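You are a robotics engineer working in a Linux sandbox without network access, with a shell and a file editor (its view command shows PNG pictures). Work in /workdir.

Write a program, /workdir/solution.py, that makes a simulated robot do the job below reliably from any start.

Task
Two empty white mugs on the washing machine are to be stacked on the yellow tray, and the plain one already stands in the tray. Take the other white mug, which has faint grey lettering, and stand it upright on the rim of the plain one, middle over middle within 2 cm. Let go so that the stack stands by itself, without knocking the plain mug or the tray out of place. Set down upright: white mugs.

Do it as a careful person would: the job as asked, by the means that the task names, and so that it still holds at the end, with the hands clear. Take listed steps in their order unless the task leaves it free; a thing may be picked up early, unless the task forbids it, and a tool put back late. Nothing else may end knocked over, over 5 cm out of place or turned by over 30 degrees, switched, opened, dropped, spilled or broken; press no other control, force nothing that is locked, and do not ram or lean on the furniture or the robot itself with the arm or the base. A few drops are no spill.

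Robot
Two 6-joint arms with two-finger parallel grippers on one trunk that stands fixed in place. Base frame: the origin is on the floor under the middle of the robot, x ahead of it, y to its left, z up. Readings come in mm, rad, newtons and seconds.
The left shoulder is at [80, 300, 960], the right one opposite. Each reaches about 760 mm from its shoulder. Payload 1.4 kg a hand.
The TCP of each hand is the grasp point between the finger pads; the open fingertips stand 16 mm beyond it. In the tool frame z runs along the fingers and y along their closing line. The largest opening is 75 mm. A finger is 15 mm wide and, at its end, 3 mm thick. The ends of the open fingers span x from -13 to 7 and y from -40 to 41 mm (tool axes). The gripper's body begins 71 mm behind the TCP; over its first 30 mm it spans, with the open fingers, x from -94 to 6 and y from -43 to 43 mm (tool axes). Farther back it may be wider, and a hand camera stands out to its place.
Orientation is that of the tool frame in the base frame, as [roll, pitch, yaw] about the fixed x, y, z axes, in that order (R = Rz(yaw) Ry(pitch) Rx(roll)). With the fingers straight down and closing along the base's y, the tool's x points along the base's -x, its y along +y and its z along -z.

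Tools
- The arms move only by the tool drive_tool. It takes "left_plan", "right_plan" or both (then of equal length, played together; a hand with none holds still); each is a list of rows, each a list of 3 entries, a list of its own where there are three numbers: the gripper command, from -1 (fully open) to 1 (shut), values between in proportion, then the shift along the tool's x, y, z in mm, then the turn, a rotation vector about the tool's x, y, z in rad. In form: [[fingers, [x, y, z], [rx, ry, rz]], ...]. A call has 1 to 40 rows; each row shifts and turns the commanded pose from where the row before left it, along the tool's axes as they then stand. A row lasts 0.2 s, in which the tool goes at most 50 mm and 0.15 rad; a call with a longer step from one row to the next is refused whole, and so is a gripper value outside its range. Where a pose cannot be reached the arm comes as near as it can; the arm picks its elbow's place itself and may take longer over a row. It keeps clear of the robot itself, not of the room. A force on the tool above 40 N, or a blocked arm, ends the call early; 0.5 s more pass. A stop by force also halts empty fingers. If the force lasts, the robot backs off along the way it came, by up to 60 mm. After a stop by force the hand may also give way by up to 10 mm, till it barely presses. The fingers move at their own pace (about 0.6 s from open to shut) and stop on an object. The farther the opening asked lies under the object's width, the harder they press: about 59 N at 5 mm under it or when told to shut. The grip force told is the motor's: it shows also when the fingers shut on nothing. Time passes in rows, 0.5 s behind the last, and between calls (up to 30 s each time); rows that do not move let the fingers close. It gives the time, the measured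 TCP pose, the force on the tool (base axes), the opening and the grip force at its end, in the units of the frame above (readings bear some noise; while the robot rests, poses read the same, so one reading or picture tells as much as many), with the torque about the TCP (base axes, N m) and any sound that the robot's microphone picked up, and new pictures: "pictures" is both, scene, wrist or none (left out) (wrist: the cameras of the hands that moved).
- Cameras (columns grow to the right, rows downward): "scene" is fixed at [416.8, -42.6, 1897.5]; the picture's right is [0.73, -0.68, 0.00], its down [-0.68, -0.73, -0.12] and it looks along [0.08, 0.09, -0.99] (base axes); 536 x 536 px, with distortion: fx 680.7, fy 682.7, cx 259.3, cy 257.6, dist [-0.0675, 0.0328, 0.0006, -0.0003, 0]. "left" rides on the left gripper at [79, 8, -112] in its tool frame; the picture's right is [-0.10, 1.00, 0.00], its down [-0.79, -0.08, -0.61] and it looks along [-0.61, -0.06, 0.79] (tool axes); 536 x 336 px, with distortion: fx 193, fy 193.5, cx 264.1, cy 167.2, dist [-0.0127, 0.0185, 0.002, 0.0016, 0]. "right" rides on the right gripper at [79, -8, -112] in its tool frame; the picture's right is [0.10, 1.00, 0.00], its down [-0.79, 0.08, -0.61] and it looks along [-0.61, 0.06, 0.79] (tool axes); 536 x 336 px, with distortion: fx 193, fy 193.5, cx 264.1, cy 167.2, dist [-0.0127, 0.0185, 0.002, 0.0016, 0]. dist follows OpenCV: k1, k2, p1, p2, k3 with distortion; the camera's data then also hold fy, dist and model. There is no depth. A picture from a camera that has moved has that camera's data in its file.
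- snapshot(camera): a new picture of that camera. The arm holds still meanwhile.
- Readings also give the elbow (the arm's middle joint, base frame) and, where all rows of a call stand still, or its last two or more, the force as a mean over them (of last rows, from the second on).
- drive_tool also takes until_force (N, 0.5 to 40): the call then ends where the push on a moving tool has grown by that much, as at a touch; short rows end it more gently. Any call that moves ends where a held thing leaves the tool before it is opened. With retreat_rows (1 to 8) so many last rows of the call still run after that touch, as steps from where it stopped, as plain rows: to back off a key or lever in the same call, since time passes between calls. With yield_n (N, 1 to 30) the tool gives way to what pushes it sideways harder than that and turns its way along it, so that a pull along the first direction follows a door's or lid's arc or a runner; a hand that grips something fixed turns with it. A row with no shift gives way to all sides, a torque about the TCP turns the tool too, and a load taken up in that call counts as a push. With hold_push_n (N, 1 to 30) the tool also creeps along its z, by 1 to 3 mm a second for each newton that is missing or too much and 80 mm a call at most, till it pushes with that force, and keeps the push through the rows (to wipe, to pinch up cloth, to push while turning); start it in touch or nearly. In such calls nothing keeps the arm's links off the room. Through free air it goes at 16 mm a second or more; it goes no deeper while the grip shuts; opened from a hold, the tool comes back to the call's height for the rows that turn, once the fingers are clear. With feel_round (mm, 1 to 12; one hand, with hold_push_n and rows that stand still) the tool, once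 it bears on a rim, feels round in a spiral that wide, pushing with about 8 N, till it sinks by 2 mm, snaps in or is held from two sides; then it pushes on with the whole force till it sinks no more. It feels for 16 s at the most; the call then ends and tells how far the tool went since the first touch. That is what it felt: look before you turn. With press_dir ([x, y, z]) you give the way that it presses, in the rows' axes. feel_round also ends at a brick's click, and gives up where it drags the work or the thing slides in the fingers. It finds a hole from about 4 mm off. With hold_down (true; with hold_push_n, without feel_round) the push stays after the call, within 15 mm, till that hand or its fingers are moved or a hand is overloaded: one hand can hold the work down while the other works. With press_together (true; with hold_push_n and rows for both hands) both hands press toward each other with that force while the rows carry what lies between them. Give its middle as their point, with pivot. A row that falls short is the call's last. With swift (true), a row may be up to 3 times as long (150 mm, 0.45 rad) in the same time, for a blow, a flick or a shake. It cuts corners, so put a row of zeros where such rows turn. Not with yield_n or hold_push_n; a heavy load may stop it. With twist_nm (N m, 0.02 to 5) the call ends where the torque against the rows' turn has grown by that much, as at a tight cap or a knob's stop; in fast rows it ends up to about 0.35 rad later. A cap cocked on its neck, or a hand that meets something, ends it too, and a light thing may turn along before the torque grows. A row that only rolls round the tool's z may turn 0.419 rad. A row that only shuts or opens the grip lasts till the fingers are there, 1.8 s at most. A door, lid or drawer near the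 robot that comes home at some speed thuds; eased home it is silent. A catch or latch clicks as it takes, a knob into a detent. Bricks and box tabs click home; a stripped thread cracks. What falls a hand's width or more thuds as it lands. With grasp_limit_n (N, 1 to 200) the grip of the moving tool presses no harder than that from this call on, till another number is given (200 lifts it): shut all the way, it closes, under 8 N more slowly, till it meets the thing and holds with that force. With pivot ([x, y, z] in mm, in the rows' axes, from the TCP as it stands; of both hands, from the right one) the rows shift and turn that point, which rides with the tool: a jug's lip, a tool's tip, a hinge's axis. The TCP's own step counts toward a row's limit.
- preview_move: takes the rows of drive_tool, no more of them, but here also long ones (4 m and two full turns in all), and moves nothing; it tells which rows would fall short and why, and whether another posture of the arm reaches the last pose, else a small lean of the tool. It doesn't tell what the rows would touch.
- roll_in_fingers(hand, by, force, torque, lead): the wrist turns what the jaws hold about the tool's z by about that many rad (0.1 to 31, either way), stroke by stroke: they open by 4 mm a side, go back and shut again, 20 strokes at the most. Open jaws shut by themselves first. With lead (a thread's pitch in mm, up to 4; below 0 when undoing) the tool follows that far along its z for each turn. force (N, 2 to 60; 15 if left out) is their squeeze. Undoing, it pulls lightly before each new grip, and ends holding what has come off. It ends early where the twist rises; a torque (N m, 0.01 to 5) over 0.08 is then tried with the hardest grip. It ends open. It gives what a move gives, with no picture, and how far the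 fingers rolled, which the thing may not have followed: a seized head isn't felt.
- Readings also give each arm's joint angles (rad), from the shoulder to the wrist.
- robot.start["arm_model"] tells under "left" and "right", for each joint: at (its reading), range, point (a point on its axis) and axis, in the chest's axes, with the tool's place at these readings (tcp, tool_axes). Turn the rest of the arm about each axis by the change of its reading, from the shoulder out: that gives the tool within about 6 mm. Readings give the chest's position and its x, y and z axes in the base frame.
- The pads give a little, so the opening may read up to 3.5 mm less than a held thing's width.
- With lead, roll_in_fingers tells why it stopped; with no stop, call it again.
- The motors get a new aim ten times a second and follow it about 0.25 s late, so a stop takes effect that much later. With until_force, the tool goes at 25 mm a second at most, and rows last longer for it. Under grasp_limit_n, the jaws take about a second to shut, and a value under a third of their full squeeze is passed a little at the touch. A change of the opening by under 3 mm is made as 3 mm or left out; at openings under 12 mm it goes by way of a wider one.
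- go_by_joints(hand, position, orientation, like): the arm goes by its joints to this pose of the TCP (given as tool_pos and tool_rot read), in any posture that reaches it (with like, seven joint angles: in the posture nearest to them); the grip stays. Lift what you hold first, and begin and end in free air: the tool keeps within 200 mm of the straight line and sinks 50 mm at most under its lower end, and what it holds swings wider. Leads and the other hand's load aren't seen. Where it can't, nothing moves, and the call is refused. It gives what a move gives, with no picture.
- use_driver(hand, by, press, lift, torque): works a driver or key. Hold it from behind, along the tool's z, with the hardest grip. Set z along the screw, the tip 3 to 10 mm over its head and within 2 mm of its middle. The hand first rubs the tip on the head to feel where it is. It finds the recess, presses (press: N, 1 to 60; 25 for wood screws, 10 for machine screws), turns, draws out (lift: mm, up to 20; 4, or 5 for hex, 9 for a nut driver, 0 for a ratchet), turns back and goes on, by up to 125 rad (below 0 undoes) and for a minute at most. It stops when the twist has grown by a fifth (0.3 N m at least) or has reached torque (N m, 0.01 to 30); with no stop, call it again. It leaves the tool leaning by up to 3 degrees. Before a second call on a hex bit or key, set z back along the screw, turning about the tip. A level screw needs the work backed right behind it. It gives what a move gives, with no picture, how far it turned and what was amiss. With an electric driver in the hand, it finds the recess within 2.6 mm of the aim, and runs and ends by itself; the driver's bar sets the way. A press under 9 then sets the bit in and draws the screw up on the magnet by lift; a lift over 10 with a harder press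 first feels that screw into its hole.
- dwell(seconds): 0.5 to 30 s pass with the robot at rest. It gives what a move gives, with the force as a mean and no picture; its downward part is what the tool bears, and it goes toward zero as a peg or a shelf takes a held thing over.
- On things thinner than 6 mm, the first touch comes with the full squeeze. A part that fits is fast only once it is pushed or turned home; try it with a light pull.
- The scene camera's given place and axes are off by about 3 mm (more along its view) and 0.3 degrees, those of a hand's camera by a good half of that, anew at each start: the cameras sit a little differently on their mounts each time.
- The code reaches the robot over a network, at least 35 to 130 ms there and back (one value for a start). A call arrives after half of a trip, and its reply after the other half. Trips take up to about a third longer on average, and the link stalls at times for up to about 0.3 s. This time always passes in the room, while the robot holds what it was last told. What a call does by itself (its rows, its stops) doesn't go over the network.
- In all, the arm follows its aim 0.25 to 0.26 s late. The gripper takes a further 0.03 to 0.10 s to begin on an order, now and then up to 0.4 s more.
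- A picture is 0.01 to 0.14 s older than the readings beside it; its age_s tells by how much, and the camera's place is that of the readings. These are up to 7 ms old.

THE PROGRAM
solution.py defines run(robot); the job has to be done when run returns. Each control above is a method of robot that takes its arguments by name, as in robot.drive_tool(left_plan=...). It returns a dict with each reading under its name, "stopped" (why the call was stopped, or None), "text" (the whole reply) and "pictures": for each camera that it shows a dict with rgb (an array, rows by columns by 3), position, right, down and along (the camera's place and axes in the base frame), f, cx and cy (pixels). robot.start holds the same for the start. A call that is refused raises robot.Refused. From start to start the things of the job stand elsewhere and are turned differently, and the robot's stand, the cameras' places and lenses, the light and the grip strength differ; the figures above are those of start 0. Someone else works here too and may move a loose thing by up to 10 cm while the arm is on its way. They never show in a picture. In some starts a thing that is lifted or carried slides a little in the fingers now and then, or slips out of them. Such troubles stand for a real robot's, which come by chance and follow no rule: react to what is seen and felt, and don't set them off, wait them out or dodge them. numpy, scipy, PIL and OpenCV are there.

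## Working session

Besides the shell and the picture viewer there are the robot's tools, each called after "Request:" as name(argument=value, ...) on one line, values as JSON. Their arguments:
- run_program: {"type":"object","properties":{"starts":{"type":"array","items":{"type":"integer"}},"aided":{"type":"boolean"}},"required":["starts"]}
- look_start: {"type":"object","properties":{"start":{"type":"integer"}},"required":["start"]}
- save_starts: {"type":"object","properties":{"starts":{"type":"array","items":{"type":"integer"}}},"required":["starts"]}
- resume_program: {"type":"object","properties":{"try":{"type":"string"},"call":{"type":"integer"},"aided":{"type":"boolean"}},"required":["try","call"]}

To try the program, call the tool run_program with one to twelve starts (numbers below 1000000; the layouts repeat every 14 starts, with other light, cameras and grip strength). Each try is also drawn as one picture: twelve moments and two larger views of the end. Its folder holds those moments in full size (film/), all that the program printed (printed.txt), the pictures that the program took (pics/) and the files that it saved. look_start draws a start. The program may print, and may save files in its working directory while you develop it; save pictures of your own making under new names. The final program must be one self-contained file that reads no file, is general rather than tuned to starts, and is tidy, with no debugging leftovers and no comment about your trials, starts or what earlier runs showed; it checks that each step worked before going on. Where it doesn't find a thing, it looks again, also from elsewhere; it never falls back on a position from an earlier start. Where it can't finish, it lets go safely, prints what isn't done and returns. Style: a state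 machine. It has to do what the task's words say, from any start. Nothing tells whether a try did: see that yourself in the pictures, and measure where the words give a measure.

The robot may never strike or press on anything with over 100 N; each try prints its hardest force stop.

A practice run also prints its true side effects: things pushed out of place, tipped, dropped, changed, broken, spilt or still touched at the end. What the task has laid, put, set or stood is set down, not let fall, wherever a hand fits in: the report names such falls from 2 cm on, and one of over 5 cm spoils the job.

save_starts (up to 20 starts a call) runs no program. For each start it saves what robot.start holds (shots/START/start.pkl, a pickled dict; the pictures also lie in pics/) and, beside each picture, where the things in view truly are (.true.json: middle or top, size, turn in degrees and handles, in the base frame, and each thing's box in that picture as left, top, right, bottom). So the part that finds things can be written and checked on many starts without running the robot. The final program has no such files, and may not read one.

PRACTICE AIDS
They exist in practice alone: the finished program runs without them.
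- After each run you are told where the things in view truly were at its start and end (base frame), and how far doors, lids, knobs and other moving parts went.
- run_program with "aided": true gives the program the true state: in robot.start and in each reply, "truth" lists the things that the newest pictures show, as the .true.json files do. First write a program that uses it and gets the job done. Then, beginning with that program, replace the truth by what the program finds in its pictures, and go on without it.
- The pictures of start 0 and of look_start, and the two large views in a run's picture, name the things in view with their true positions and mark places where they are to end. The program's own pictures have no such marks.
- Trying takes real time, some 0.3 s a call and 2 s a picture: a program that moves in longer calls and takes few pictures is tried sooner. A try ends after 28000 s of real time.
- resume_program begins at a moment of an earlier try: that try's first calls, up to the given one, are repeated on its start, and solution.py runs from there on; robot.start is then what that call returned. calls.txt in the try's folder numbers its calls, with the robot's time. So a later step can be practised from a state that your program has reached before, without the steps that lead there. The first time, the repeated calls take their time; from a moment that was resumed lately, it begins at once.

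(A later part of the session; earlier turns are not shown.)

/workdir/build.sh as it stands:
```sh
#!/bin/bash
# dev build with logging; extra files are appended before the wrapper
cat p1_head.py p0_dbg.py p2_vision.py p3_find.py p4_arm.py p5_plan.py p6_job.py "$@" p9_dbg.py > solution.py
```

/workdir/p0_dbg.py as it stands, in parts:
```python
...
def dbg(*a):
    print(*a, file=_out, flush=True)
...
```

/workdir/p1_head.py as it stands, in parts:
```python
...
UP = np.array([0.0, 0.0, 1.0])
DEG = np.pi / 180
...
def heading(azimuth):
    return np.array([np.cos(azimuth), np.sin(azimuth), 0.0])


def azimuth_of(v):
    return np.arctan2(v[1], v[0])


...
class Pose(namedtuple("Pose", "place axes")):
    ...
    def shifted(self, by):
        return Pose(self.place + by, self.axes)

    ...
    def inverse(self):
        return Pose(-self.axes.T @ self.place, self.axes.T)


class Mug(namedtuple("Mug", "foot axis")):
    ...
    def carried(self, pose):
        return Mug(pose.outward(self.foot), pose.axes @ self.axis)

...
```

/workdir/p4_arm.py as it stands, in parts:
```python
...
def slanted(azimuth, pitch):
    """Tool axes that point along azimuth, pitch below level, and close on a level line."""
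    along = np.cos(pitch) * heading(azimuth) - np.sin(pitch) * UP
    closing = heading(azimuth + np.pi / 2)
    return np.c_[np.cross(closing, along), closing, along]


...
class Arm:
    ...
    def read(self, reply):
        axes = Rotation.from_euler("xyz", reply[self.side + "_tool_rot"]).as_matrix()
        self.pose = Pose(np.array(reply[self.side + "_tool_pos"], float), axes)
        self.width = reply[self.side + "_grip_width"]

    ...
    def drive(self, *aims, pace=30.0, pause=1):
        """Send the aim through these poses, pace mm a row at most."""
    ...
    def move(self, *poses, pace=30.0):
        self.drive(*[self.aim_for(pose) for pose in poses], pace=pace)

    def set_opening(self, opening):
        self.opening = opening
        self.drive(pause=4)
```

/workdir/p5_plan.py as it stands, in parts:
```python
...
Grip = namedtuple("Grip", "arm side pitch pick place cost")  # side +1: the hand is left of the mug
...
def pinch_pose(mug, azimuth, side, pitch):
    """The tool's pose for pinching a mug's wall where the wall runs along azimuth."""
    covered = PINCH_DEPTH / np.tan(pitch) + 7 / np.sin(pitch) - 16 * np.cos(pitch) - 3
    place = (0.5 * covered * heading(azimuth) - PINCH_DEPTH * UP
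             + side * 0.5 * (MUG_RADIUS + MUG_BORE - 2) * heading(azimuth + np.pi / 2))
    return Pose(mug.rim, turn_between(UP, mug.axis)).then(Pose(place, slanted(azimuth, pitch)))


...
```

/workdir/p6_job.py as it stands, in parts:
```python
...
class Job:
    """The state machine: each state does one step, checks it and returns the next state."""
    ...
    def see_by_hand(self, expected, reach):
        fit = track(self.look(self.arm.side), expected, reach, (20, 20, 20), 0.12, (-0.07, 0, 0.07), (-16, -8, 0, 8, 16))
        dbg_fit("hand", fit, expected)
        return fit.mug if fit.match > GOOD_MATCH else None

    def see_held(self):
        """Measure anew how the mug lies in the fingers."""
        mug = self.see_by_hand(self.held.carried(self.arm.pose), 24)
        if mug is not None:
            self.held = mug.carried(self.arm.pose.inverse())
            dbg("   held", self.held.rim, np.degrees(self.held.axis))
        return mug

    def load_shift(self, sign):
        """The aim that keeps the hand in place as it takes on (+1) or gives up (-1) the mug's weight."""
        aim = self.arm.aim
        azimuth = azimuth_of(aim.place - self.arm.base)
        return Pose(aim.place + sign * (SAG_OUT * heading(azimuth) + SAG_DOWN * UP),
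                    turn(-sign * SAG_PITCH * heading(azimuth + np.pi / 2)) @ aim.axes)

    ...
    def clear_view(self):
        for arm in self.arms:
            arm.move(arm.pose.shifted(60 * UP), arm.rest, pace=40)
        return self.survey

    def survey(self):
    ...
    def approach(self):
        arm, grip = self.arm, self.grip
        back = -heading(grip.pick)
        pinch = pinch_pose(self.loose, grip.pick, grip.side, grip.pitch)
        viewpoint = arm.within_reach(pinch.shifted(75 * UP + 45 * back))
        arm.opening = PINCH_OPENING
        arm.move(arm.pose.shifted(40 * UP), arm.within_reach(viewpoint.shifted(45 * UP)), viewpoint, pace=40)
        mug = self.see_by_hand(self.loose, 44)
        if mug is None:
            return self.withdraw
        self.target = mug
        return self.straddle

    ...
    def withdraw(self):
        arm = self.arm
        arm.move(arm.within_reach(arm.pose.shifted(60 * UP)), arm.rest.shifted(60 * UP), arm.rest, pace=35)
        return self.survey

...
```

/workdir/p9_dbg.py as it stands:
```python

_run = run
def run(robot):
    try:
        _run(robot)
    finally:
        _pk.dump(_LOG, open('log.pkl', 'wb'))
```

View /workdir/m1.png

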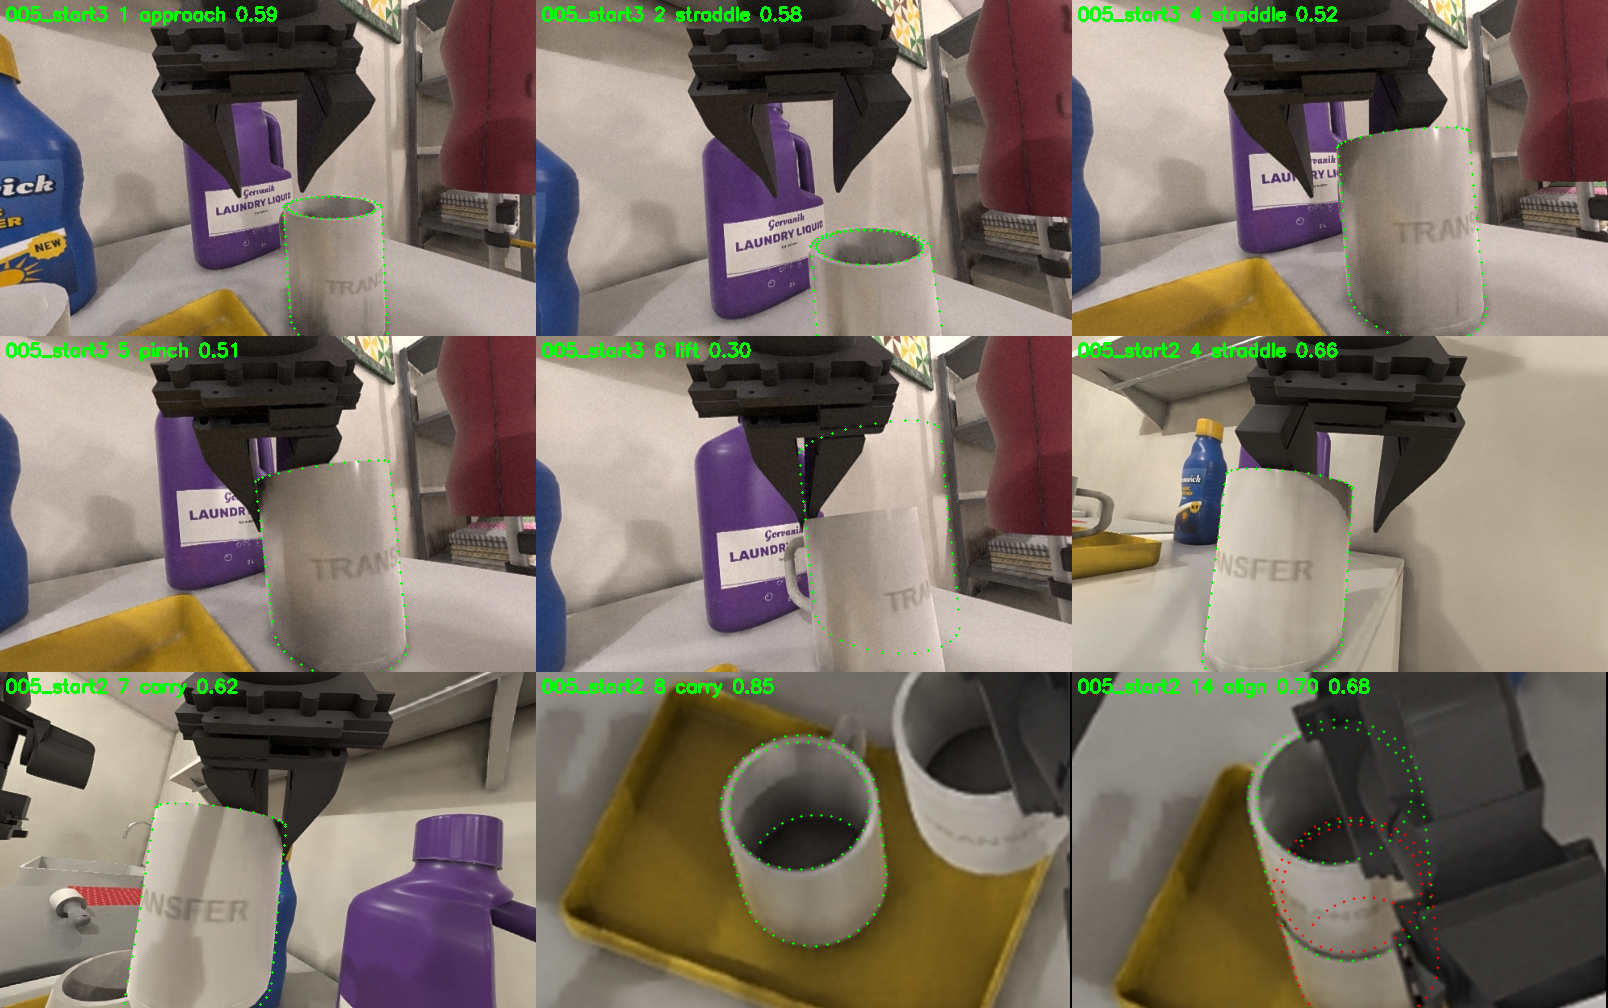

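```bash
cd /workdir; python3 - <<'E'
s=open('p4_arm.py').read()
s=s.replace('''    def set_opening(self''','''    def settle(self, pose, tolerance=1.5):
        """Work the tool through the joints' friction till it reads close to pose."""
        for _ in range(5):
            if np.linalg.norm(self.pose.place - pose.place) < tolerance:
                return
            self.move(pose, pace=5)

    def set_opening(self''')
open('p4_arm.py','w').write(s)
E
cat > x1.py <<'E'
def run(robot):
    global PINCH_DEPTH
    j=Job(robot)
    class D:
        def run(s):
            j.clear_view()
            for pitch,depth in ((36,15),(36,10),(36,20),(45,15),(30,10),(58,22)):
                PINCH_DEPTH=depth
                dbg('TRIAL',pitch,depth)
                try: trial(pitch)
                except Halted as e: dbg('TRIAL halted',e); return
    def trial(pitch):
        j.survey();a=j.arms[1]
        az=azimuth_of(j.loose.foot-a.base)
        j.grip=Grip(a,-1,pitch*DEG,az,az,0)
        if j.approach().__name__!='straddle': j.withdraw();return
        mug=j.target;grip=j.grip
        for height, pace in ((42, 20), (8, 10), (0, 6)):
            pinch = pinch_pose(mug, grip.pick, grip.side, grip.pitch)
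            t=pinch.shifted(height * (mug.axis - 0.25 * heading(grip.pick)))
            a.move(t, pace=pace)
            if height==0: a.settle(t)
            else: mug = j.see_by_hand(mug, 16)
        j.held=mug.carried(a.pose.inverse())
        def rep(tag):
            m=j.see_held();B=slanted(0,pitch*DEG)
            dbg('REP',tag,'w',a.width,'rim',B@j.held.rim,'lean',np.degrees((B@j.held.axis)[:2]),m is not None)
        rep('open');a.set_opening(0);rep('shut');p0=a.aim
        l=j.load_shift(1);a.drive(l,l.shifted(25*UP),pace=12);rep('lift')
        a.drive(l.shifted(25*UP-60*heading(az)),l.shifted(25*UP),pace=30);rep('moved')
        a.drive(l,p0,pace=8);a.set_opening(44)
        a.move(a.pose.shifted(60*UP-20*heading(az)),a.rest.shifted(50*UP),a.rest)
    D().run()
E
./build.sh x1.py
```

```text
(no output)
```

Request:
run_program(starts=[3,5], aided=true)

```text
start 3: the program ran to its end; ended at 48 s after 36 calls; force stops 0; side effects: none; picture: runs/006_start3/film.png
truly, at the start (base frame, mm): wrapped mug blank middle [591.0, -67.0, 898.0], turned 90.0 degrees; plain mug middle [567.0, 130.0, 902.0], turned 90.0 degrees; washing machine soap drawer middle [467.0, 236.0, 770.0], slid to 0.0 (shut 0.0, open 200.0); washing machine start button middle [384.0, -205.0, 760.0], slid to -0.0 (shut 0.0, open 2.0); tumble dryer start button middle [364.0, 435.0, 760.0], slid to -0.0 (shut 0.0, open 2.0); finished work tray middle [550.0, 130.0, 865.0], turned -180.0 degrees; washing machine power button middle [384.0, -100.0, 760.0], slid to -0.0 (shut 0.0, open 2.0); washing machine program dial middle [376.0, 55.0, 776.0], turned to -0.0 degrees (shut 0.0, open 315.0); tumble dryer power button middle [364.0, 540.0, 760.0],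 slid to -0.0 (shut 0.0, open 2.0); lint roller middle [520.0, 600.0, 876.0], turned 100.0 degrees; fabric softener middle [760.0, 170.0, 981.0], turned -100.0 degrees; laundry detergent middle [740.0, -70.0, 991.0], turned -90.0 degrees; lid middle [760.0, 170.0, 1098.0], turned -100.0 degrees
truly, at the end (base frame, mm): wrapped mug blank middle [561.0, -84.0, 898.0], turned 93.0 degrees; plain mug middle [567.0, 130.0, 902.0], turned 90.0 degrees; laundry detergent middle [740.0, -70.0, 991.0], turned -90.0 degrees; lid middle [740.0, -70.0, 1116.0], turned -90.0 degrees; tumble dryer start button middle [364.0, 435.0, 760.0], slid to -0.0 (shut 0.0, open 2.0); washing machine power button middle [384.0, -100.0, 760.0], slid to -0.0 (shut 0.0, open 2.0); finished work tray middle [550.0, 130.0, 865.0], turned -180.0 degrees; washing machine start button middle [384.0, -205.0, 760.0], slid to -0.0 (shut 0.0, open 2.0); washing machine soap drawer middle [467.0, 236.0, 770.0], slid to 0.0 (shut 0.0, open 200.0); washing machine program dial middle [376.0, 55.0, 776.0], turned to -0.0 degrees (shut 0.0, open 315.0); tumble dryer power button middle [364.0, 540.0, 760.0], slid to -0.0 (shut 0.0, open 2.0); fabric softener middle [760.0, 170.0, 981.0], turned -100.0 degrees; lid middle [760.0, 170.0, 1098.0], turned -100.0 degrees; lint roller middle [520.0, 600.0, 876.0], turned 100.0 degrees
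truly, parts that move: washing machine soap drawer slides from 0 (shut) to 200 (open) mm: 0 at the start, 0 to 0 on the way, 0 at the end; washing machine start button slides from 0 (shut) to 2 (open) mm: -0 at the start, -0 to -0 on the way, -0 at the end; tumble dryer start button slides from 0 (shut) to 2 (open) mm: -0 at the start, -0 to -0 on the way, -0 at the end; washing machine power button slides from 0 (shut) to 2 (open) mm: -0 at the start, -0 to -0 on the way, -0 at the end; washing machine program dial turns from 0 (shut) to 315 (open) degrees: -0 at the start, -0 to -0 on the way, -0 at the end; tumble dryer power button slides from 0 (shut) to 2 (open) mm: -0 at the start, -0 to -0 on the way, -0 at the end

start 5: the program ran to its end; ended at 94 s after 68 calls; force stops 0; side effects: none; picture: runs/006_start5/film.png
truly, at the start (base frame, mm): wrapped mug blank middle [480.0, -152.0, 898.0], turned 90.0 degrees; plain mug middle [517.0, 130.0, 902.0], turned 90.0 degrees; washing machine soap drawer middle [417.0, 236.0, 770.0], slid to 0.0 (shut 0.0, open 200.0); washing machine start button middle [334.0, -205.0, 760.0], slid to -0.0 (shut 0.0, open 2.0); finished work tray middle [500.0, 130.0, 865.0], turned -180.0 degrees; tumble dryer start button middle [314.0, 435.0, 760.0], slid to -0.0 (shut 0.0, open 2.0); washing machine power button middle [334.0, -100.0, 760.0], slid to -0.0 (shut 0.0, open 2.0); washing machine program dial middle [326.0, 55.0, 776.0], turned to -0.0 degrees (shut 0.0, open 315.0); lint roller middle [470.0, 600.0, 876.0], turned 100.0 degrees; fabric softener middle [710.0, 170.0, 981.0], turned -100.0 degrees; laundry detergent middle [690.0, -70.0, 991.0], turned -90.0 degrees; lid middle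 [710.0, 170.0, 1098.0], turned -100.0 degrees; lid middle [690.0, -70.0, 1116.0], turned -90.0 degrees
truly, at the end (base frame, mm): wrapped mug blank middle [538.0, -89.0, 898.0], turned 59.0 degrees; plain mug middle [517.0, 130.0, 902.0], turned 90.0 degrees; washing machine soap drawer middle [417.0, 236.0, 770.0], slid to 0.0 (shut 0.0, open 200.0); washing machine start button middle [334.0, -205.0, 760.0], slid to -0.0 (shut 0.0, open 2.0); finished work tray middle [500.0, 130.0, 865.0], turned -180.0 degrees; washing machine program dial middle [326.0, 55.0, 776.0], turned to -0.0 degrees (shut 0.0, open 315.0); washing machine power button middle [334.0, -100.0, 760.0], slid to -0.0 (shut 0.0, open 2.0); lint roller middle [470.0, 600.0, 876.0], turned 100.0 degrees; fabric softener middle [710.0, 170.0, 981.0], turned -100.0 degrees; lid middle [690.0, -70.0, 1116.0], turned -90.0 degrees
truly, parts that move: washing machine soap drawer slides from 0 (shut) to 200 (open) mm: 0 at the start, 0 to 0 on the way, 0 at the end; washing machine start button slides from 0 (shut) to 2 (open) mm: -0 at the start, -0 to -0 on the way, -0 at the end; tumble dryer start button slides from 0 (shut) to 2 (open) mm: -0 at the start, -0 to -0 on the way, -0 at the end; washing machine power button slides from 0 (shut) to 2 (open) mm: -0 at the start, -0 to -0 on the way, -0 at the end; washing machine program dial turns from 0 (shut) to 315 (open) degrees: -0 at the start, -0 to -0 on the way, -0 at the end
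```

```bash
cd /workdir; for d in runs/006*; do echo $d; grep 'TRIAL\|REP\|stopped' $d/out.txt | tr -s ' ' | cut -c1-200; done
```

```text
runs/006_start3
TRIAL 36 15
REP open w 44.0 rim [-8.5 35.6 15.5] lean [0.3 0.4] True
REP shut w 10.4 rim [-10.7 32.6 15.6] lean [ 0.1 -0.1] True
REP lift w 10.1 rim [-10. 33.6 14.8] lean [-0.6 0.7] True
REP moved w 10.1 rim [-10.2 33.4 14.8] lean [-0.8 0.7] True
TRIAL 36 10
REP open w 44.0 rim [-8.5 34.8 15.4] lean [0.2 0.5] True
REP shut w 10.1 rim [-11.4 32.3 16.7] lean [0.3 0.3] True
REP lift w 10.1 rim [-11.4 32.2 16.8] lean [0.1 0.3] True
 mv r 47.7 [ 555.8 -115.4 970.4] lag [51.3 2.9 4.3] [ 0.4 -0.8 0.2] F [ 3.3 -0.2 0.4] w 0.0 slack 97 stopped in row 5 (right hand): the held thing left the tool; the commanded pose is now the measured
TRIAL halted stopped in row 5 (right hand): the held thing left the tool; the commanded pose is now the measured one
runs/006_start5
TRIAL 36 15
REP open w 43.9 rim [-9.9 36.6 14.9] lean [0.1 0.3] True
REP shut w 10.8 rim [-8.9 33.6 15.6] lean [-0.1 -0.3] True
REP lift w 8.9 rim [-8.2 35.3 13.8] lean [-6.1 0. ] True
REP moved w 6.7 rim [-5.3 36.7 14.3] lean [-10.3 -0.6] True
TRIAL 36 10
REP open w 43.7 rim [-9.2 37.4 14.4] lean [ 0.1 -0. ] True
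REP shut w 9.1 rim [-8. 33.1 16.8] lean [-1.5 -1.1] True
REP lift w 9.1 rim [-8.9 32.8 18. ] lean [-3.6 -1.9] True
REP moved w 9.1 rim [-8.7 32.7 18.1] lean [-3.4 -1.9] True
TRIAL 36 20
REP open w 44.2 rim [-8.9 36.9 13.7] lean [1. 0.4] True
REP shut w 10.8 rim [-6.8 32.6 13.7] lean [0.9 0.5] True
REP lift w 10.6 rim [-7.1 32.7 14.1] lean [0.5 0.4] True
REP moved w 10.6 rim [-6.3 33.1 13.6] lean [0.4 0.7] True
TRIAL 45 15
TRIAL 30 10
TRIAL 58 22
```

```bash
cd /workdir; ls; wc -l p*.py x1.py; cat build.sh; cat p1_head.py p0_dbg.py p9_dbg.py
```

```text
base.py
build.sh
devlib.py
e1.py
e2.py
kin.py
m1.png
m2.png
mont.py
p0_dbg.py
p1_head.py
p2_vision.py
p3_find.py
p4_arm.py
p5_plan.py
p6_job.py
p9_dbg.py
pics
runs
sh.py
shots
show.py
solution.py
start0
t1.py
t2.py
t3.py
t4.py
t5.py
x1.py
   24 p0_dbg.py
  107 p1_head.py
  211 p2_vision.py
   96 p3_find.py
  129 p4_arm.py
   55 p5_plan.py
  218 p6_job.py
    7 p9_dbg.py
   33 x1.py
  880 total
#!/bin/bash
# dev build with logging; extra files are appended before the wrapper
cat p1_head.py p0_dbg.py p2_vision.py p3_find.py p4_arm.py p5_plan.py p6_job.py "$@" p9_dbg.py > solution.py
"""Stack the lettered white mug on the plain one that stands in the yellow tray.

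A mug is wider than the jaws open, so it is pinched by its wall, with the hand
slanted as steeply as the arm's reach allows. Mugs are found by fitting their
outline to the pictures. Lengths are in mm, angles in rad, places in the base frame.
"""
from collections import namedtuple

import cv2
import numpy as np
from scipy.spatial.transform import Rotation

UP = np.array([0.0, 0.0, 1.0])
DEG = np.pi / 180

# The things of the job.
WORKTOP_Z = 850.0
TRAY_FLOOR_Z = 854.0
TRAY_EDGE_Z = 880.0
MUG_HEIGHT = 97.0
MUG_RADIUS = 40.3
MUG_BORE = 36.0
MUG_FLOOR = 7.0
HANDLE_REACH = 74.0
STACK_Z = TRAY_FLOOR_Z + MUG_HEIGHT


# ---------------------------------------------------------------- geometry

def unit(v):
    return v / np.linalg.norm(v, axis=-1, keepdims=True)


def turn(rotvec):
    return Rotation.from_rotvec(rotvec).as_matrix()


def rotvec(matrix):
    return Rotation.from_matrix(matrix).as_rotvec()


def turn_between(a, b):
    """The smallest rotation that takes direction a to direction b."""
    a, b = unit(a), unit(b)
    normal = np.cross(a, b)
    sine = np.linalg.norm(normal)
    return turn(normal * np.arctan2(sine, a @ b) / max(sine, 1e-12))


def heading(azimuth):
    return np.array([np.cos(azimuth), np.sin(azimuth), 0.0])


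def azimuth_of(v):
    return np.arctan2(v[1], v[0])


def wrap(angle):
    return (angle + np.pi) % (2 * np.pi) - np.pi


def apart(a, b):
    """Level distance between places."""
    return np.linalg.norm((np.asarray(a) - b)[..., :2], axis=-1)


class Pose(namedtuple("Pose", "place axes")):
    """A frame: its origin, and its axes as columns."""

    def shifted(self, by):
        return Pose(self.place + by, self.axes)

    def outward(self, points):
        return points @ self.axes.T + self.place

    def then(self, other):
        return Pose(self.outward(other.place), self.axes @ other.axes)

    def inverse(self):
        return Pose(-self.axes.T @ self.place, self.axes.T)


class Mug(namedtuple("Mug", "foot axis")):
    """A mug's pose: the middle of its underside, and its axis."""

    @property
    def rim(self):
        return self.foot + MUG_HEIGHT * self.axis

    @property
    def tilt(self):
        return np.arccos(np.clip(self.axis[2], -1, 1))

    def carried(self, pose):
        return Mug(pose.outward(self.foot), pose.axes @ self.axis)

    def cross_axes(self):
        first = unit(np.cross(self.axis, np.eye(3)[np.argmin(np.abs(self.axis))]))
        return np.array([first, np.cross(self.axis, first)])

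    def nudged(self, shift, lean):
        return Mug(self.foot + shift, unit(self.axis + lean))


def upright(place, z):
    return Mug(np.array([place[0], place[1], z], float), UP)

import pickle as _pk, sys as _sys
np.set_printoptions(precision=1, suppress=True, linewidth=200)
_out = open('out.txt', 'w'); _LOG = []; _TR = [None]
def dbg(*a):
    print(*a, file=_out, flush=True)
def dbg_move(arm, r, aim):
    az = azimuth_of(arm.pose.place - arm.base); B = slanted(az, 0)[:, ::-1] * [1, 1, -1]
    dbg('   mv', arm.side[0], r['t'], arm.pose.place, 'lag', (aim.place - arm.pose.place) @ B, np.degrees(rotvec(aim.axes @ arm.pose.axes.T)) @ B,
        'F', np.array(r[arm.side + '_force']) @ B, 'w', arm.width, 'slack %.0f' % arm.slack(aim), r['stopped'] or '',
        [l for l in r['text'].split('\n') if not l.startswith(('t:', 'left_', 'right_', 'chest', 'left joints', 'right joints')) and l != r['stopped']] or '')
def dbg_pic(job, cam, r):
    st = _sys._getframe(1)
    while st.f_back.f_code.co_name != 'run': st = st.f_back
    _LOG.append(dict(cam=cam, pic=r['pictures'][cam], truth=r.get('truth'), state=st.f_code.co_name, fits=[],
                     arms={a.side: (tuple(a.pose), a.width) for a in job.arms}, bias=job.bias.copy()))
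    s = ''
    for t in r.get('truth') or []:
        if 'mug' in t['name']:
            a = np.radians(t['yaw'] - 90)
            s += ' %s [%.0f %.0f %.0f] yaw %.0f tilt %.0f' % (t['name'][:5], t['centre'][0] - 17 * np.cos(a), t['centre'][1] - 17 * np.sin(a), t['centre'][2] - 48.3, t['yaw'] - 90, t['tilt'])
    dbg('   pic', len(_LOG) - 1, cam, s)
def dbg_fit(tag, fit, exp):
    _LOG[-1]['fits'].append((tag, tuple(fit.mug), tuple(exp), fit.match, fit.seen))
    dbg('   fit', tag, fit.mug.foot, 'd', fit.mug.foot - exp.foot, 'lean', np.degrees(fit.mug.axis[:2]), 'match %.2f seen %.2f' % (fit.match, fit.seen))

_run = run
def run(robot):
    try:
        _run(robot)
    finally:
        _pk.dump(_LOG, open('log.pkl', 'wb'))
```

```bash
cd /workdir; cat p2_vision.py p3_find.py
```

```text
# ------------------------------------------------------------------ vision

ANY_EDGE, DARK_INSIDE, LIGHT_INSIDE = 0, 1, 2
Outline = namedtuple("Outline", "points along kind weight")
Fit = namedtuple("Fit", "mug match seen")


class View:
    """A picture with its camera model and its edges."""

    DIRECTIONS = 24
    BORDER = 64

    def __init__(self, picture):
        self.rgb = np.asarray(picture["rgb"])
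        self.height, self.width = self.rgb.shape[:2]
        self.eye = np.array(picture["position"], float)
        self.axes = np.array([picture[k] for k in ("right", "down", "along")], float).T
        self.focal = np.array([picture["f"], picture.get("fy", picture["f"])], float)
        self.centre = np.array([picture["cx"], picture["cy"]], float)
        self.dist = np.array(picture.get("dist", np.zeros(5)), float)
        self.hidden = np.zeros((self.height, self.width), np.uint8)

        smooth = cv2.GaussianBlur(self.rgb.astype(np.float32), (0, 0), 0.8)
        light = smooth.mean(axis=2)
        self.white = np.percentile(light, 85)
        self.light = light / self.white
        self.smooth = smooth / self.white
        root = np.sqrt(self.smooth + 0.05)
        tones = np.dstack([root.mean(axis=2),
                           0.6 * (root[..., 0] - root[..., 1]),
                           0.6 * (root[..., :2].mean(axis=2) - root[..., 2])])
        self.gx = cv2.Sobel(tones, cv2.CV_32F, 1, 0, scale=0.125)
        self.gy = cv2.Sobel(tones, cv2.CV_32F, 0, 1, scale=0.125)
        self.energy = (self.gx ** 2 + self.gy ** 2).sum(axis=2)
        self.grain = max(2.5 * np.sqrt(np.percentile(self.energy, 30)), 0.004)
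        self.maps = {}

    def project(self, points):
        local = (points - self.eye) @ self.axes
        depth = np.maximum(local[..., 2], 1.0)
        x, y = np.clip(local[..., 0] / depth, -4, 4), np.clip(local[..., 1] / depth, -4, 4)
        k1, k2, p1, p2, k3 = self.dist
        r2 = x * x + y * y
        gain = 1 + r2 * (k1 + r2 * (k2 + r2 * k3))
        bent = np.stack([x * gain + 2 * p1 * x * y + p2 * (r2 + 2 * x * x),
                         y * gain + p1 * (r2 + 2 * y * y) + 2 * p2 * x * y], axis=-1)
        return bent * self.focal + self.centre

    def rays(self, pixels):
        matrix = np.diag([*self.focal, 1.0])
        matrix[:2, 2] = self.centre
        flat = cv2.undistortPoints(np.reshape(pixels, (-1, 1, 2)).astype(float), matrix, self.dist)[:, 0]
        return unit(np.c_[flat, np.ones(len(flat))] @ self.axes.T)

    def on_level(self, pixels, z):
        rays = self.rays(pixels)
        return self.eye + rays * ((z - self.eye[2]) / rays[:, 2:])

    def sample(self, image, pixels):
        spots = np.atleast_2d(pixels).astype(np.float32)
        grid = spots if spots.ndim == 3 else spots[None]
        values = cv2.remap(image, grid, None, cv2.INTER_LINEAR, borderMode=cv2.BORDER_REPLICATE)
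        return values if spots.ndim == 3 else values[0]

    def shows(self, pixels):
        inside = np.all((pixels > 2) & (pixels < [self.width - 3, self.height - 3]), axis=-1)
        return inside & (self.sample(self.hidden, pixels) == 0)

    def without(self, solids):
        """The same view with convex solids (each a set of points) marked as hiding what is behind."""
        other = object.__new__(View)
        other.__dict__.update(self.__dict__, hidden=self.hidden.copy())
        for solid in solids:
            hull = cv2.convexHull(np.round(self.project(solid)).astype(np.int32))
            cv2.fillConvexPoly(other.hidden, hull, 1)
        return other

    def response(self, kind, direction):
        """How much each pixel is like an edge of this kind and direction, 0 to 1, with a border."""
        if kind == LIGHT_INSIDE:
            kind, direction = DARK_INSIDE, (direction + self.DIRECTIONS // 2) % self.DIRECTIONS
        if kind == ANY_EDGE:
            direction %= self.DIRECTIONS // 2
        if (kind, direction) not in self.maps:
            cos, sin = heading(2 * np.pi * direction / self.DIRECTIONS)[:2].astype(np.float32)
            across = self.gx * cos + self.gy * sin
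            power = (across ** 2).sum(axis=2)
            likeness = power / (power + 4 * (self.energy - power) + 2 * self.grain ** 2)
            if kind == DARK_INSIDE:
                likeness *= across[..., 0] > 0
            self.maps[kind, direction] = np.pad(likeness.astype(np.float32), self.BORDER)
        return self.maps[kind, direction]


def outline(mug, eye):
    """Points on the edges of a mug that a camera at eye sees, in the mug's own axes (x toward the eye)."""
    sight = eye - mug.foot
    height = sight @ mug.axis
    away = max(np.linalg.norm(sight - height * mug.axis), MUG_RADIUS + 0.5)
    graze = np.arccos(MUG_RADIUS / away)
    parts = []

    def arc(radius, z, angles, kind, weight):
        cos, sin, zero = np.cos(angles), np.sin(angles), np.zeros(len(angles))
        parts.append((np.c_[radius * cos, radius * sin, zero + z], np.c_[-sin, cos, zero], zero + kind, zero + weight))

    ring = wrap(np.arange(40) * np.pi / 20)
    near = np.abs(ring) < graze
    look_down = (height - MUG_HEIGHT) / away
    if look_down > 0.05:
        arc(MUG_RADIUS, MUG_HEIGHT, ring[~near], ANY_EDGE, 1.0)
        arc(MUG_BORE, MUG_HEIGHT, ring[near], DARK_INSIDE, 1.0)
    else:
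        arc(MUG_RADIUS, MUG_HEIGHT, ring[near], ANY_EDGE, 1.0)
    if look_down > 0.25:
        arc(MUG_BORE, MUG_HEIGHT, ring[~near], DARK_INSIDE, 0.5)
        share = (MUG_HEIGHT - MUG_FLOOR) / (height - MUG_FLOOR)
        at_rim = np.hypot(MUG_BORE * np.cos(ring) * (1 - share) + away * share, MUG_BORE * np.sin(ring) * (1 - share))
        arc(MUG_BORE, MUG_FLOOR, ring[at_rim < MUG_BORE - 3], DARK_INSIDE, 1.0)
    if height > 0:
        arc(MUG_RADIUS, 0.0, ring[near], ANY_EDGE, 1.0)
    count = int(18 * away / np.linalg.norm(sight))
    for sign in (1, -1):
        z = np.linspace(6, MUG_HEIGHT - 6, count)
        edge = MUG_RADIUS * heading(sign * graze)
        parts.append((edge + np.outer(z, UP), np.tile(-sign * UP, (count, 1)), np.full(count, ANY_EDGE), np.ones(count)))
    points, along, kind, weight = (np.concatenate(column) for column in zip(*parts))
    return Outline(points, along, kind.astype(int), weight)


def facing(mug, eye):
    """The mug's frame with its x toward the eye."""
    side = unit(np.cross(mug.axis, eye - mug.foot) + 1e-9)
    return Pose(mug.foot, np.c_[np.cross(side, mug.axis), side, mug.axis])


def draw(view, mug, shape):
    """Pixels and outward normals of an outline."""
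    frame = facing(mug, view.eye)
    pixels = view.project(frame.outward(shape.points))
    along = unit(view.project(frame.outward(shape.points + shape.along)) - pixels + 1e-9)
    return pixels, np.c_[-along[:, 1], along[:, 0]]


def slide_outline(view, mug, reach):
    """Slide the mug's outline over the picture by up to reach pixels: the best score and its shift."""
    shape = outline(mug, view.eye)
    pixels, normals = draw(view, mug, shape)
    shown = view.shows(pixels)
    directions = np.round(np.arctan2(normals[:, 1], normals[:, 0]) * View.DIRECTIONS / (2 * np.pi)).astype(int)
    corners = np.round(pixels).astype(int) + View.BORDER - reach
    size = 2 * reach + 1
    total = np.zeros((size, size), np.float32)
    for i in np.flatnonzero(shown):
        x, y = corners[i]
        total += shape.weight[i] * view.response(shape.kind[i], directions[i] % View.DIRECTIONS)[y:y + size, x:x + size]
    y, x = np.unravel_index(np.argmax(total), total.shape)
    return total[y, x] / (shape.weight[shown].sum() + 10), np.array([x - reach, y - reach], float)


def nearest_edges(view, pixels, normals, kind, reach):
    """For each outline point the way along its normal to the likeliest edge, and how clear that edge is."""
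    steps = np.arange(-reach - 0.5, reach + 0.6, 0.5)
    spots = pixels[:, None] + steps[None, :, None] * normals[:, None]
    gx, gy = view.sample(view.gx, spots), view.sample(view.gy, spots)
    across = gx * normals[:, 0, None, None] + gy * normals[:, 1, None, None]
    power = (across ** 2).sum(axis=2)
    aslant = np.maximum((gx ** 2 + gy ** 2).sum(axis=2) - power, 0)
    clear = power / (power + 4 * aslant + view.grain ** 2)
    clear *= (kind[:, None] == ANY_EDGE) | (across[..., 0] > 0)
    size = np.sqrt(power)
    before, here, after = size[:, :-2], size[:, 1:-1], size[:, 2:]
    clear = clear[:, 1:-1] * ((here >= before) & (here > after))
    offsets = steps[1:-1] + 0.25 * (after - before) / np.maximum(2 * here - before - after, 1e-9) * (clear > 0)
    best = np.argmax(clear * np.exp(-(offsets / reach) ** 2), axis=1)
    rows = np.arange(len(pixels))
    return offsets[rows, best], clear[rows, best]


def refine(view, mug, expected, spread, lean):
    """Fit a mug's pose to the edges near its outline.

    It is drawn toward the expected pose, which is good to spread (mm along x, y, z) and lean (rad).
    """
    scale = np.array([*spread, lean, lean])
    for reach in (4, 3, 3, 2, 2, 2):
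        shape = outline(mug, view.eye)
        pixels, normals = draw(view, mug, shape)
        shown = view.shows(pixels)
        offsets, clear = nearest_edges(view, pixels, normals, shape.kind, reach)
        cross = mug.cross_axes()

        def moved(by):
            return mug.nudged(by[:3], by[3:] @ cross)

        probes = np.array([0.2, 0.2, 0.2, 0.002, 0.002])
        slopes = np.array([((draw(view, moved(probe), shape)[0] - pixels) * normals).sum(axis=1)
                           for probe in np.diag(probes)]).T / probes
        pull = np.r_[expected.foot - mug.foot, cross @ expected.axis]
        change = np.zeros(5)
        for _ in range(4):
            misses = (offsets - slopes @ change) / (0.35 * reach)
            weights = shown * shape.weight * clear / (1 + misses ** 2) ** 2
            change = np.linalg.solve(slopes.T @ (slopes * weights[:, None]) + np.diag(scale ** -2.0),
                                     slopes.T @ (weights * offsets) + pull / scale ** 2)
        mug = moved(change)
    agree = clear * np.exp(-((offsets - slopes @ change) / 1.2) ** 2)
    seen = (shape.weight * shown).sum()
    return Fit(mug, (agree * shape.weight * shown).sum() / (seen + 5), seen / shape.weight.sum())


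def find_standing(view, z, middle, radius):
    """Upright mugs with their feet at height z within about radius of middle, the clearest first."""
    cell = 60.0
    steps = np.arange(-(radius // cell), radius // cell + 1) * cell
    found = []
    for dx in steps:
        for dy in steps:
            guess = upright(middle + np.array([dx, dy, 0]), z)
            waist = guess.foot + 0.5 * MUG_HEIGHT * UP
            reach = int(0.75 * cell * view.focal[0] / np.linalg.norm(waist - view.eye))
            score, shift = slide_outline(view, guess, min(reach, View.BORDER))
            if score > 0.3:
                guess = upright(view.on_level(view.project(waist) + shift, waist[2])[0], z)
                found.append((score, guess))
    fits = []
    for _, guess in sorted(found, key=lambda entry: -entry[0])[:14]:
        if all(apart(guess.foot, fit.mug.foot) > 4 for fit in fits):
            fits.append(refine(view, guess, guess, (20, 20, 0.3), 0.002))
    mugs = []
    for fit in sorted(fits, key=lambda fit: -fit.match):
        alone = all(apart(fit.mug.foot, other.mug.foot) > 1.8 * MUG_RADIUS for other in mugs)
        if alone and looks_like_mug(view, fit.mug):
            mugs.append(fit)
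    return mugs


def track(view, expected, reach, spread, lean, leans=(0.0,), depths=(0.0,)):
    """Fit a mug that lies within reach pixels of where it is expected, trying several leans and distances."""
    waist = expected.foot + 0.5 * MUG_HEIGHT * expected.axis
    sight = unit(waist - view.eye)
    cross = expected.cross_axes()
    guesses = []
    for depth in depths:
        for lean_a in leans:
            for lean_b in leans:
                axis = unit(expected.axis + np.array([lean_a, lean_b]) @ cross)
                guess = Mug(waist + depth * sight - 0.5 * MUG_HEIGHT * axis, axis)
                score, shift = slide_outline(view, guess, reach)
                swing = turn_between(sight, view.rays(view.project(waist) + shift)[0])
                guesses.append((score, guess.carried(Pose(view.eye - swing @ view.eye, swing))))
    guesses.sort(key=lambda entry: -entry[0])
    fits = [refine(view, guess, expected, spread, lean) for _, guess in guesses[:5]]
    return max(fits, key=lambda fit: fit.match)


def yellow_mask(view):
    red, green, blue = np.moveaxis(view.smooth, 2, 0)
    return ((blue < 0.5 * green) & (green > 0.62 * red) & (green < 1.1 * red) & (red > 0.2)).astype(np.uint8)


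def stands_in_tray(view, mug):
    ring = mug.foot + 62 * np.array([heading(a) for a in np.arange(36) * 10 * DEG])
    return view.sample(yellow_mask(view), view.project(ring)).mean() > 0.3


def looks_like_mug(view, mug):
    """Whether the rim is pale and the visible part of the floor much darker."""
    frame = facing(mug, view.eye)
    ring = np.array([heading(a) for a in np.arange(24) * 15 * DEG])
    rim = view.project(frame.outward(0.5 * (MUG_RADIUS + MUG_BORE) * ring + MUG_HEIGHT * UP))
    bore = view.project(frame.outward(np.array([[x, y, MUG_HEIGHT] for x in (20, 26) for y in (-10, 0, 10)])))
    rim = rim[view.shows(rim)]
    if len(rim) < 6:
        return False
    pale = np.median(view.sample(view.light, rim))
    return pale > 0.42 and view.sample(view.light, bore).min() < 0.65 * pale


def handle_direction(view, mug):
    """The azimuth in which an upright mug's handle points, from the two edges of its bow."""
    bow = np.linspace(-0.6, 1.25, 12)
    radius, z = MUG_RADIUS + 4 + 29 * np.cos(bow), 50 + 33 * np.sin(bow)
    view = view.without([mug_solid(mug, 1.0)])
    azimuths = np.arange(90) * 4 * DEG
    scores = []
    for azimuth in azimuths:
        middle = mug.foot + np.outer(radius, heading(azimuth)) + np.outer(z, UP)
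        edges = []
        for side in (-5, 5):
            pixels = view.project(middle + side * heading(azimuth + np.pi / 2))
            along = np.gradient(pixels, axis=0)
            normals = unit(np.c_[-along[:, 1], along[:, 0]] + 1e-9)
            offsets, clear = nearest_edges(view, pixels, normals, np.full(len(bow), ANY_EDGE), 2)
            edges.append(clear * np.exp(-(offsets / 1.5) ** 2) * view.shows(pixels))
        tint = view.sample(yellow_mask(view), view.project(middle))
        scores.append((np.sqrt((edges[0] + 0.05) * (edges[1] + 0.05)) * (1 - tint)).sum())
    scores = np.array(scores)
    scores = scores + 0.5 * (np.roll(scores, 1) + np.roll(scores, -1))
    return wrap(azimuths[np.argmax(scores)]), scores


def mug_solid(mug, margin):
    ring = np.array([heading(a)[:2] for a in np.arange(24) * 15 * DEG]) @ mug.cross_axes() * (MUG_RADIUS + margin)
    return np.concatenate([mug.foot - margin * mug.axis + ring, mug.rim + margin * mug.axis + ring])
```

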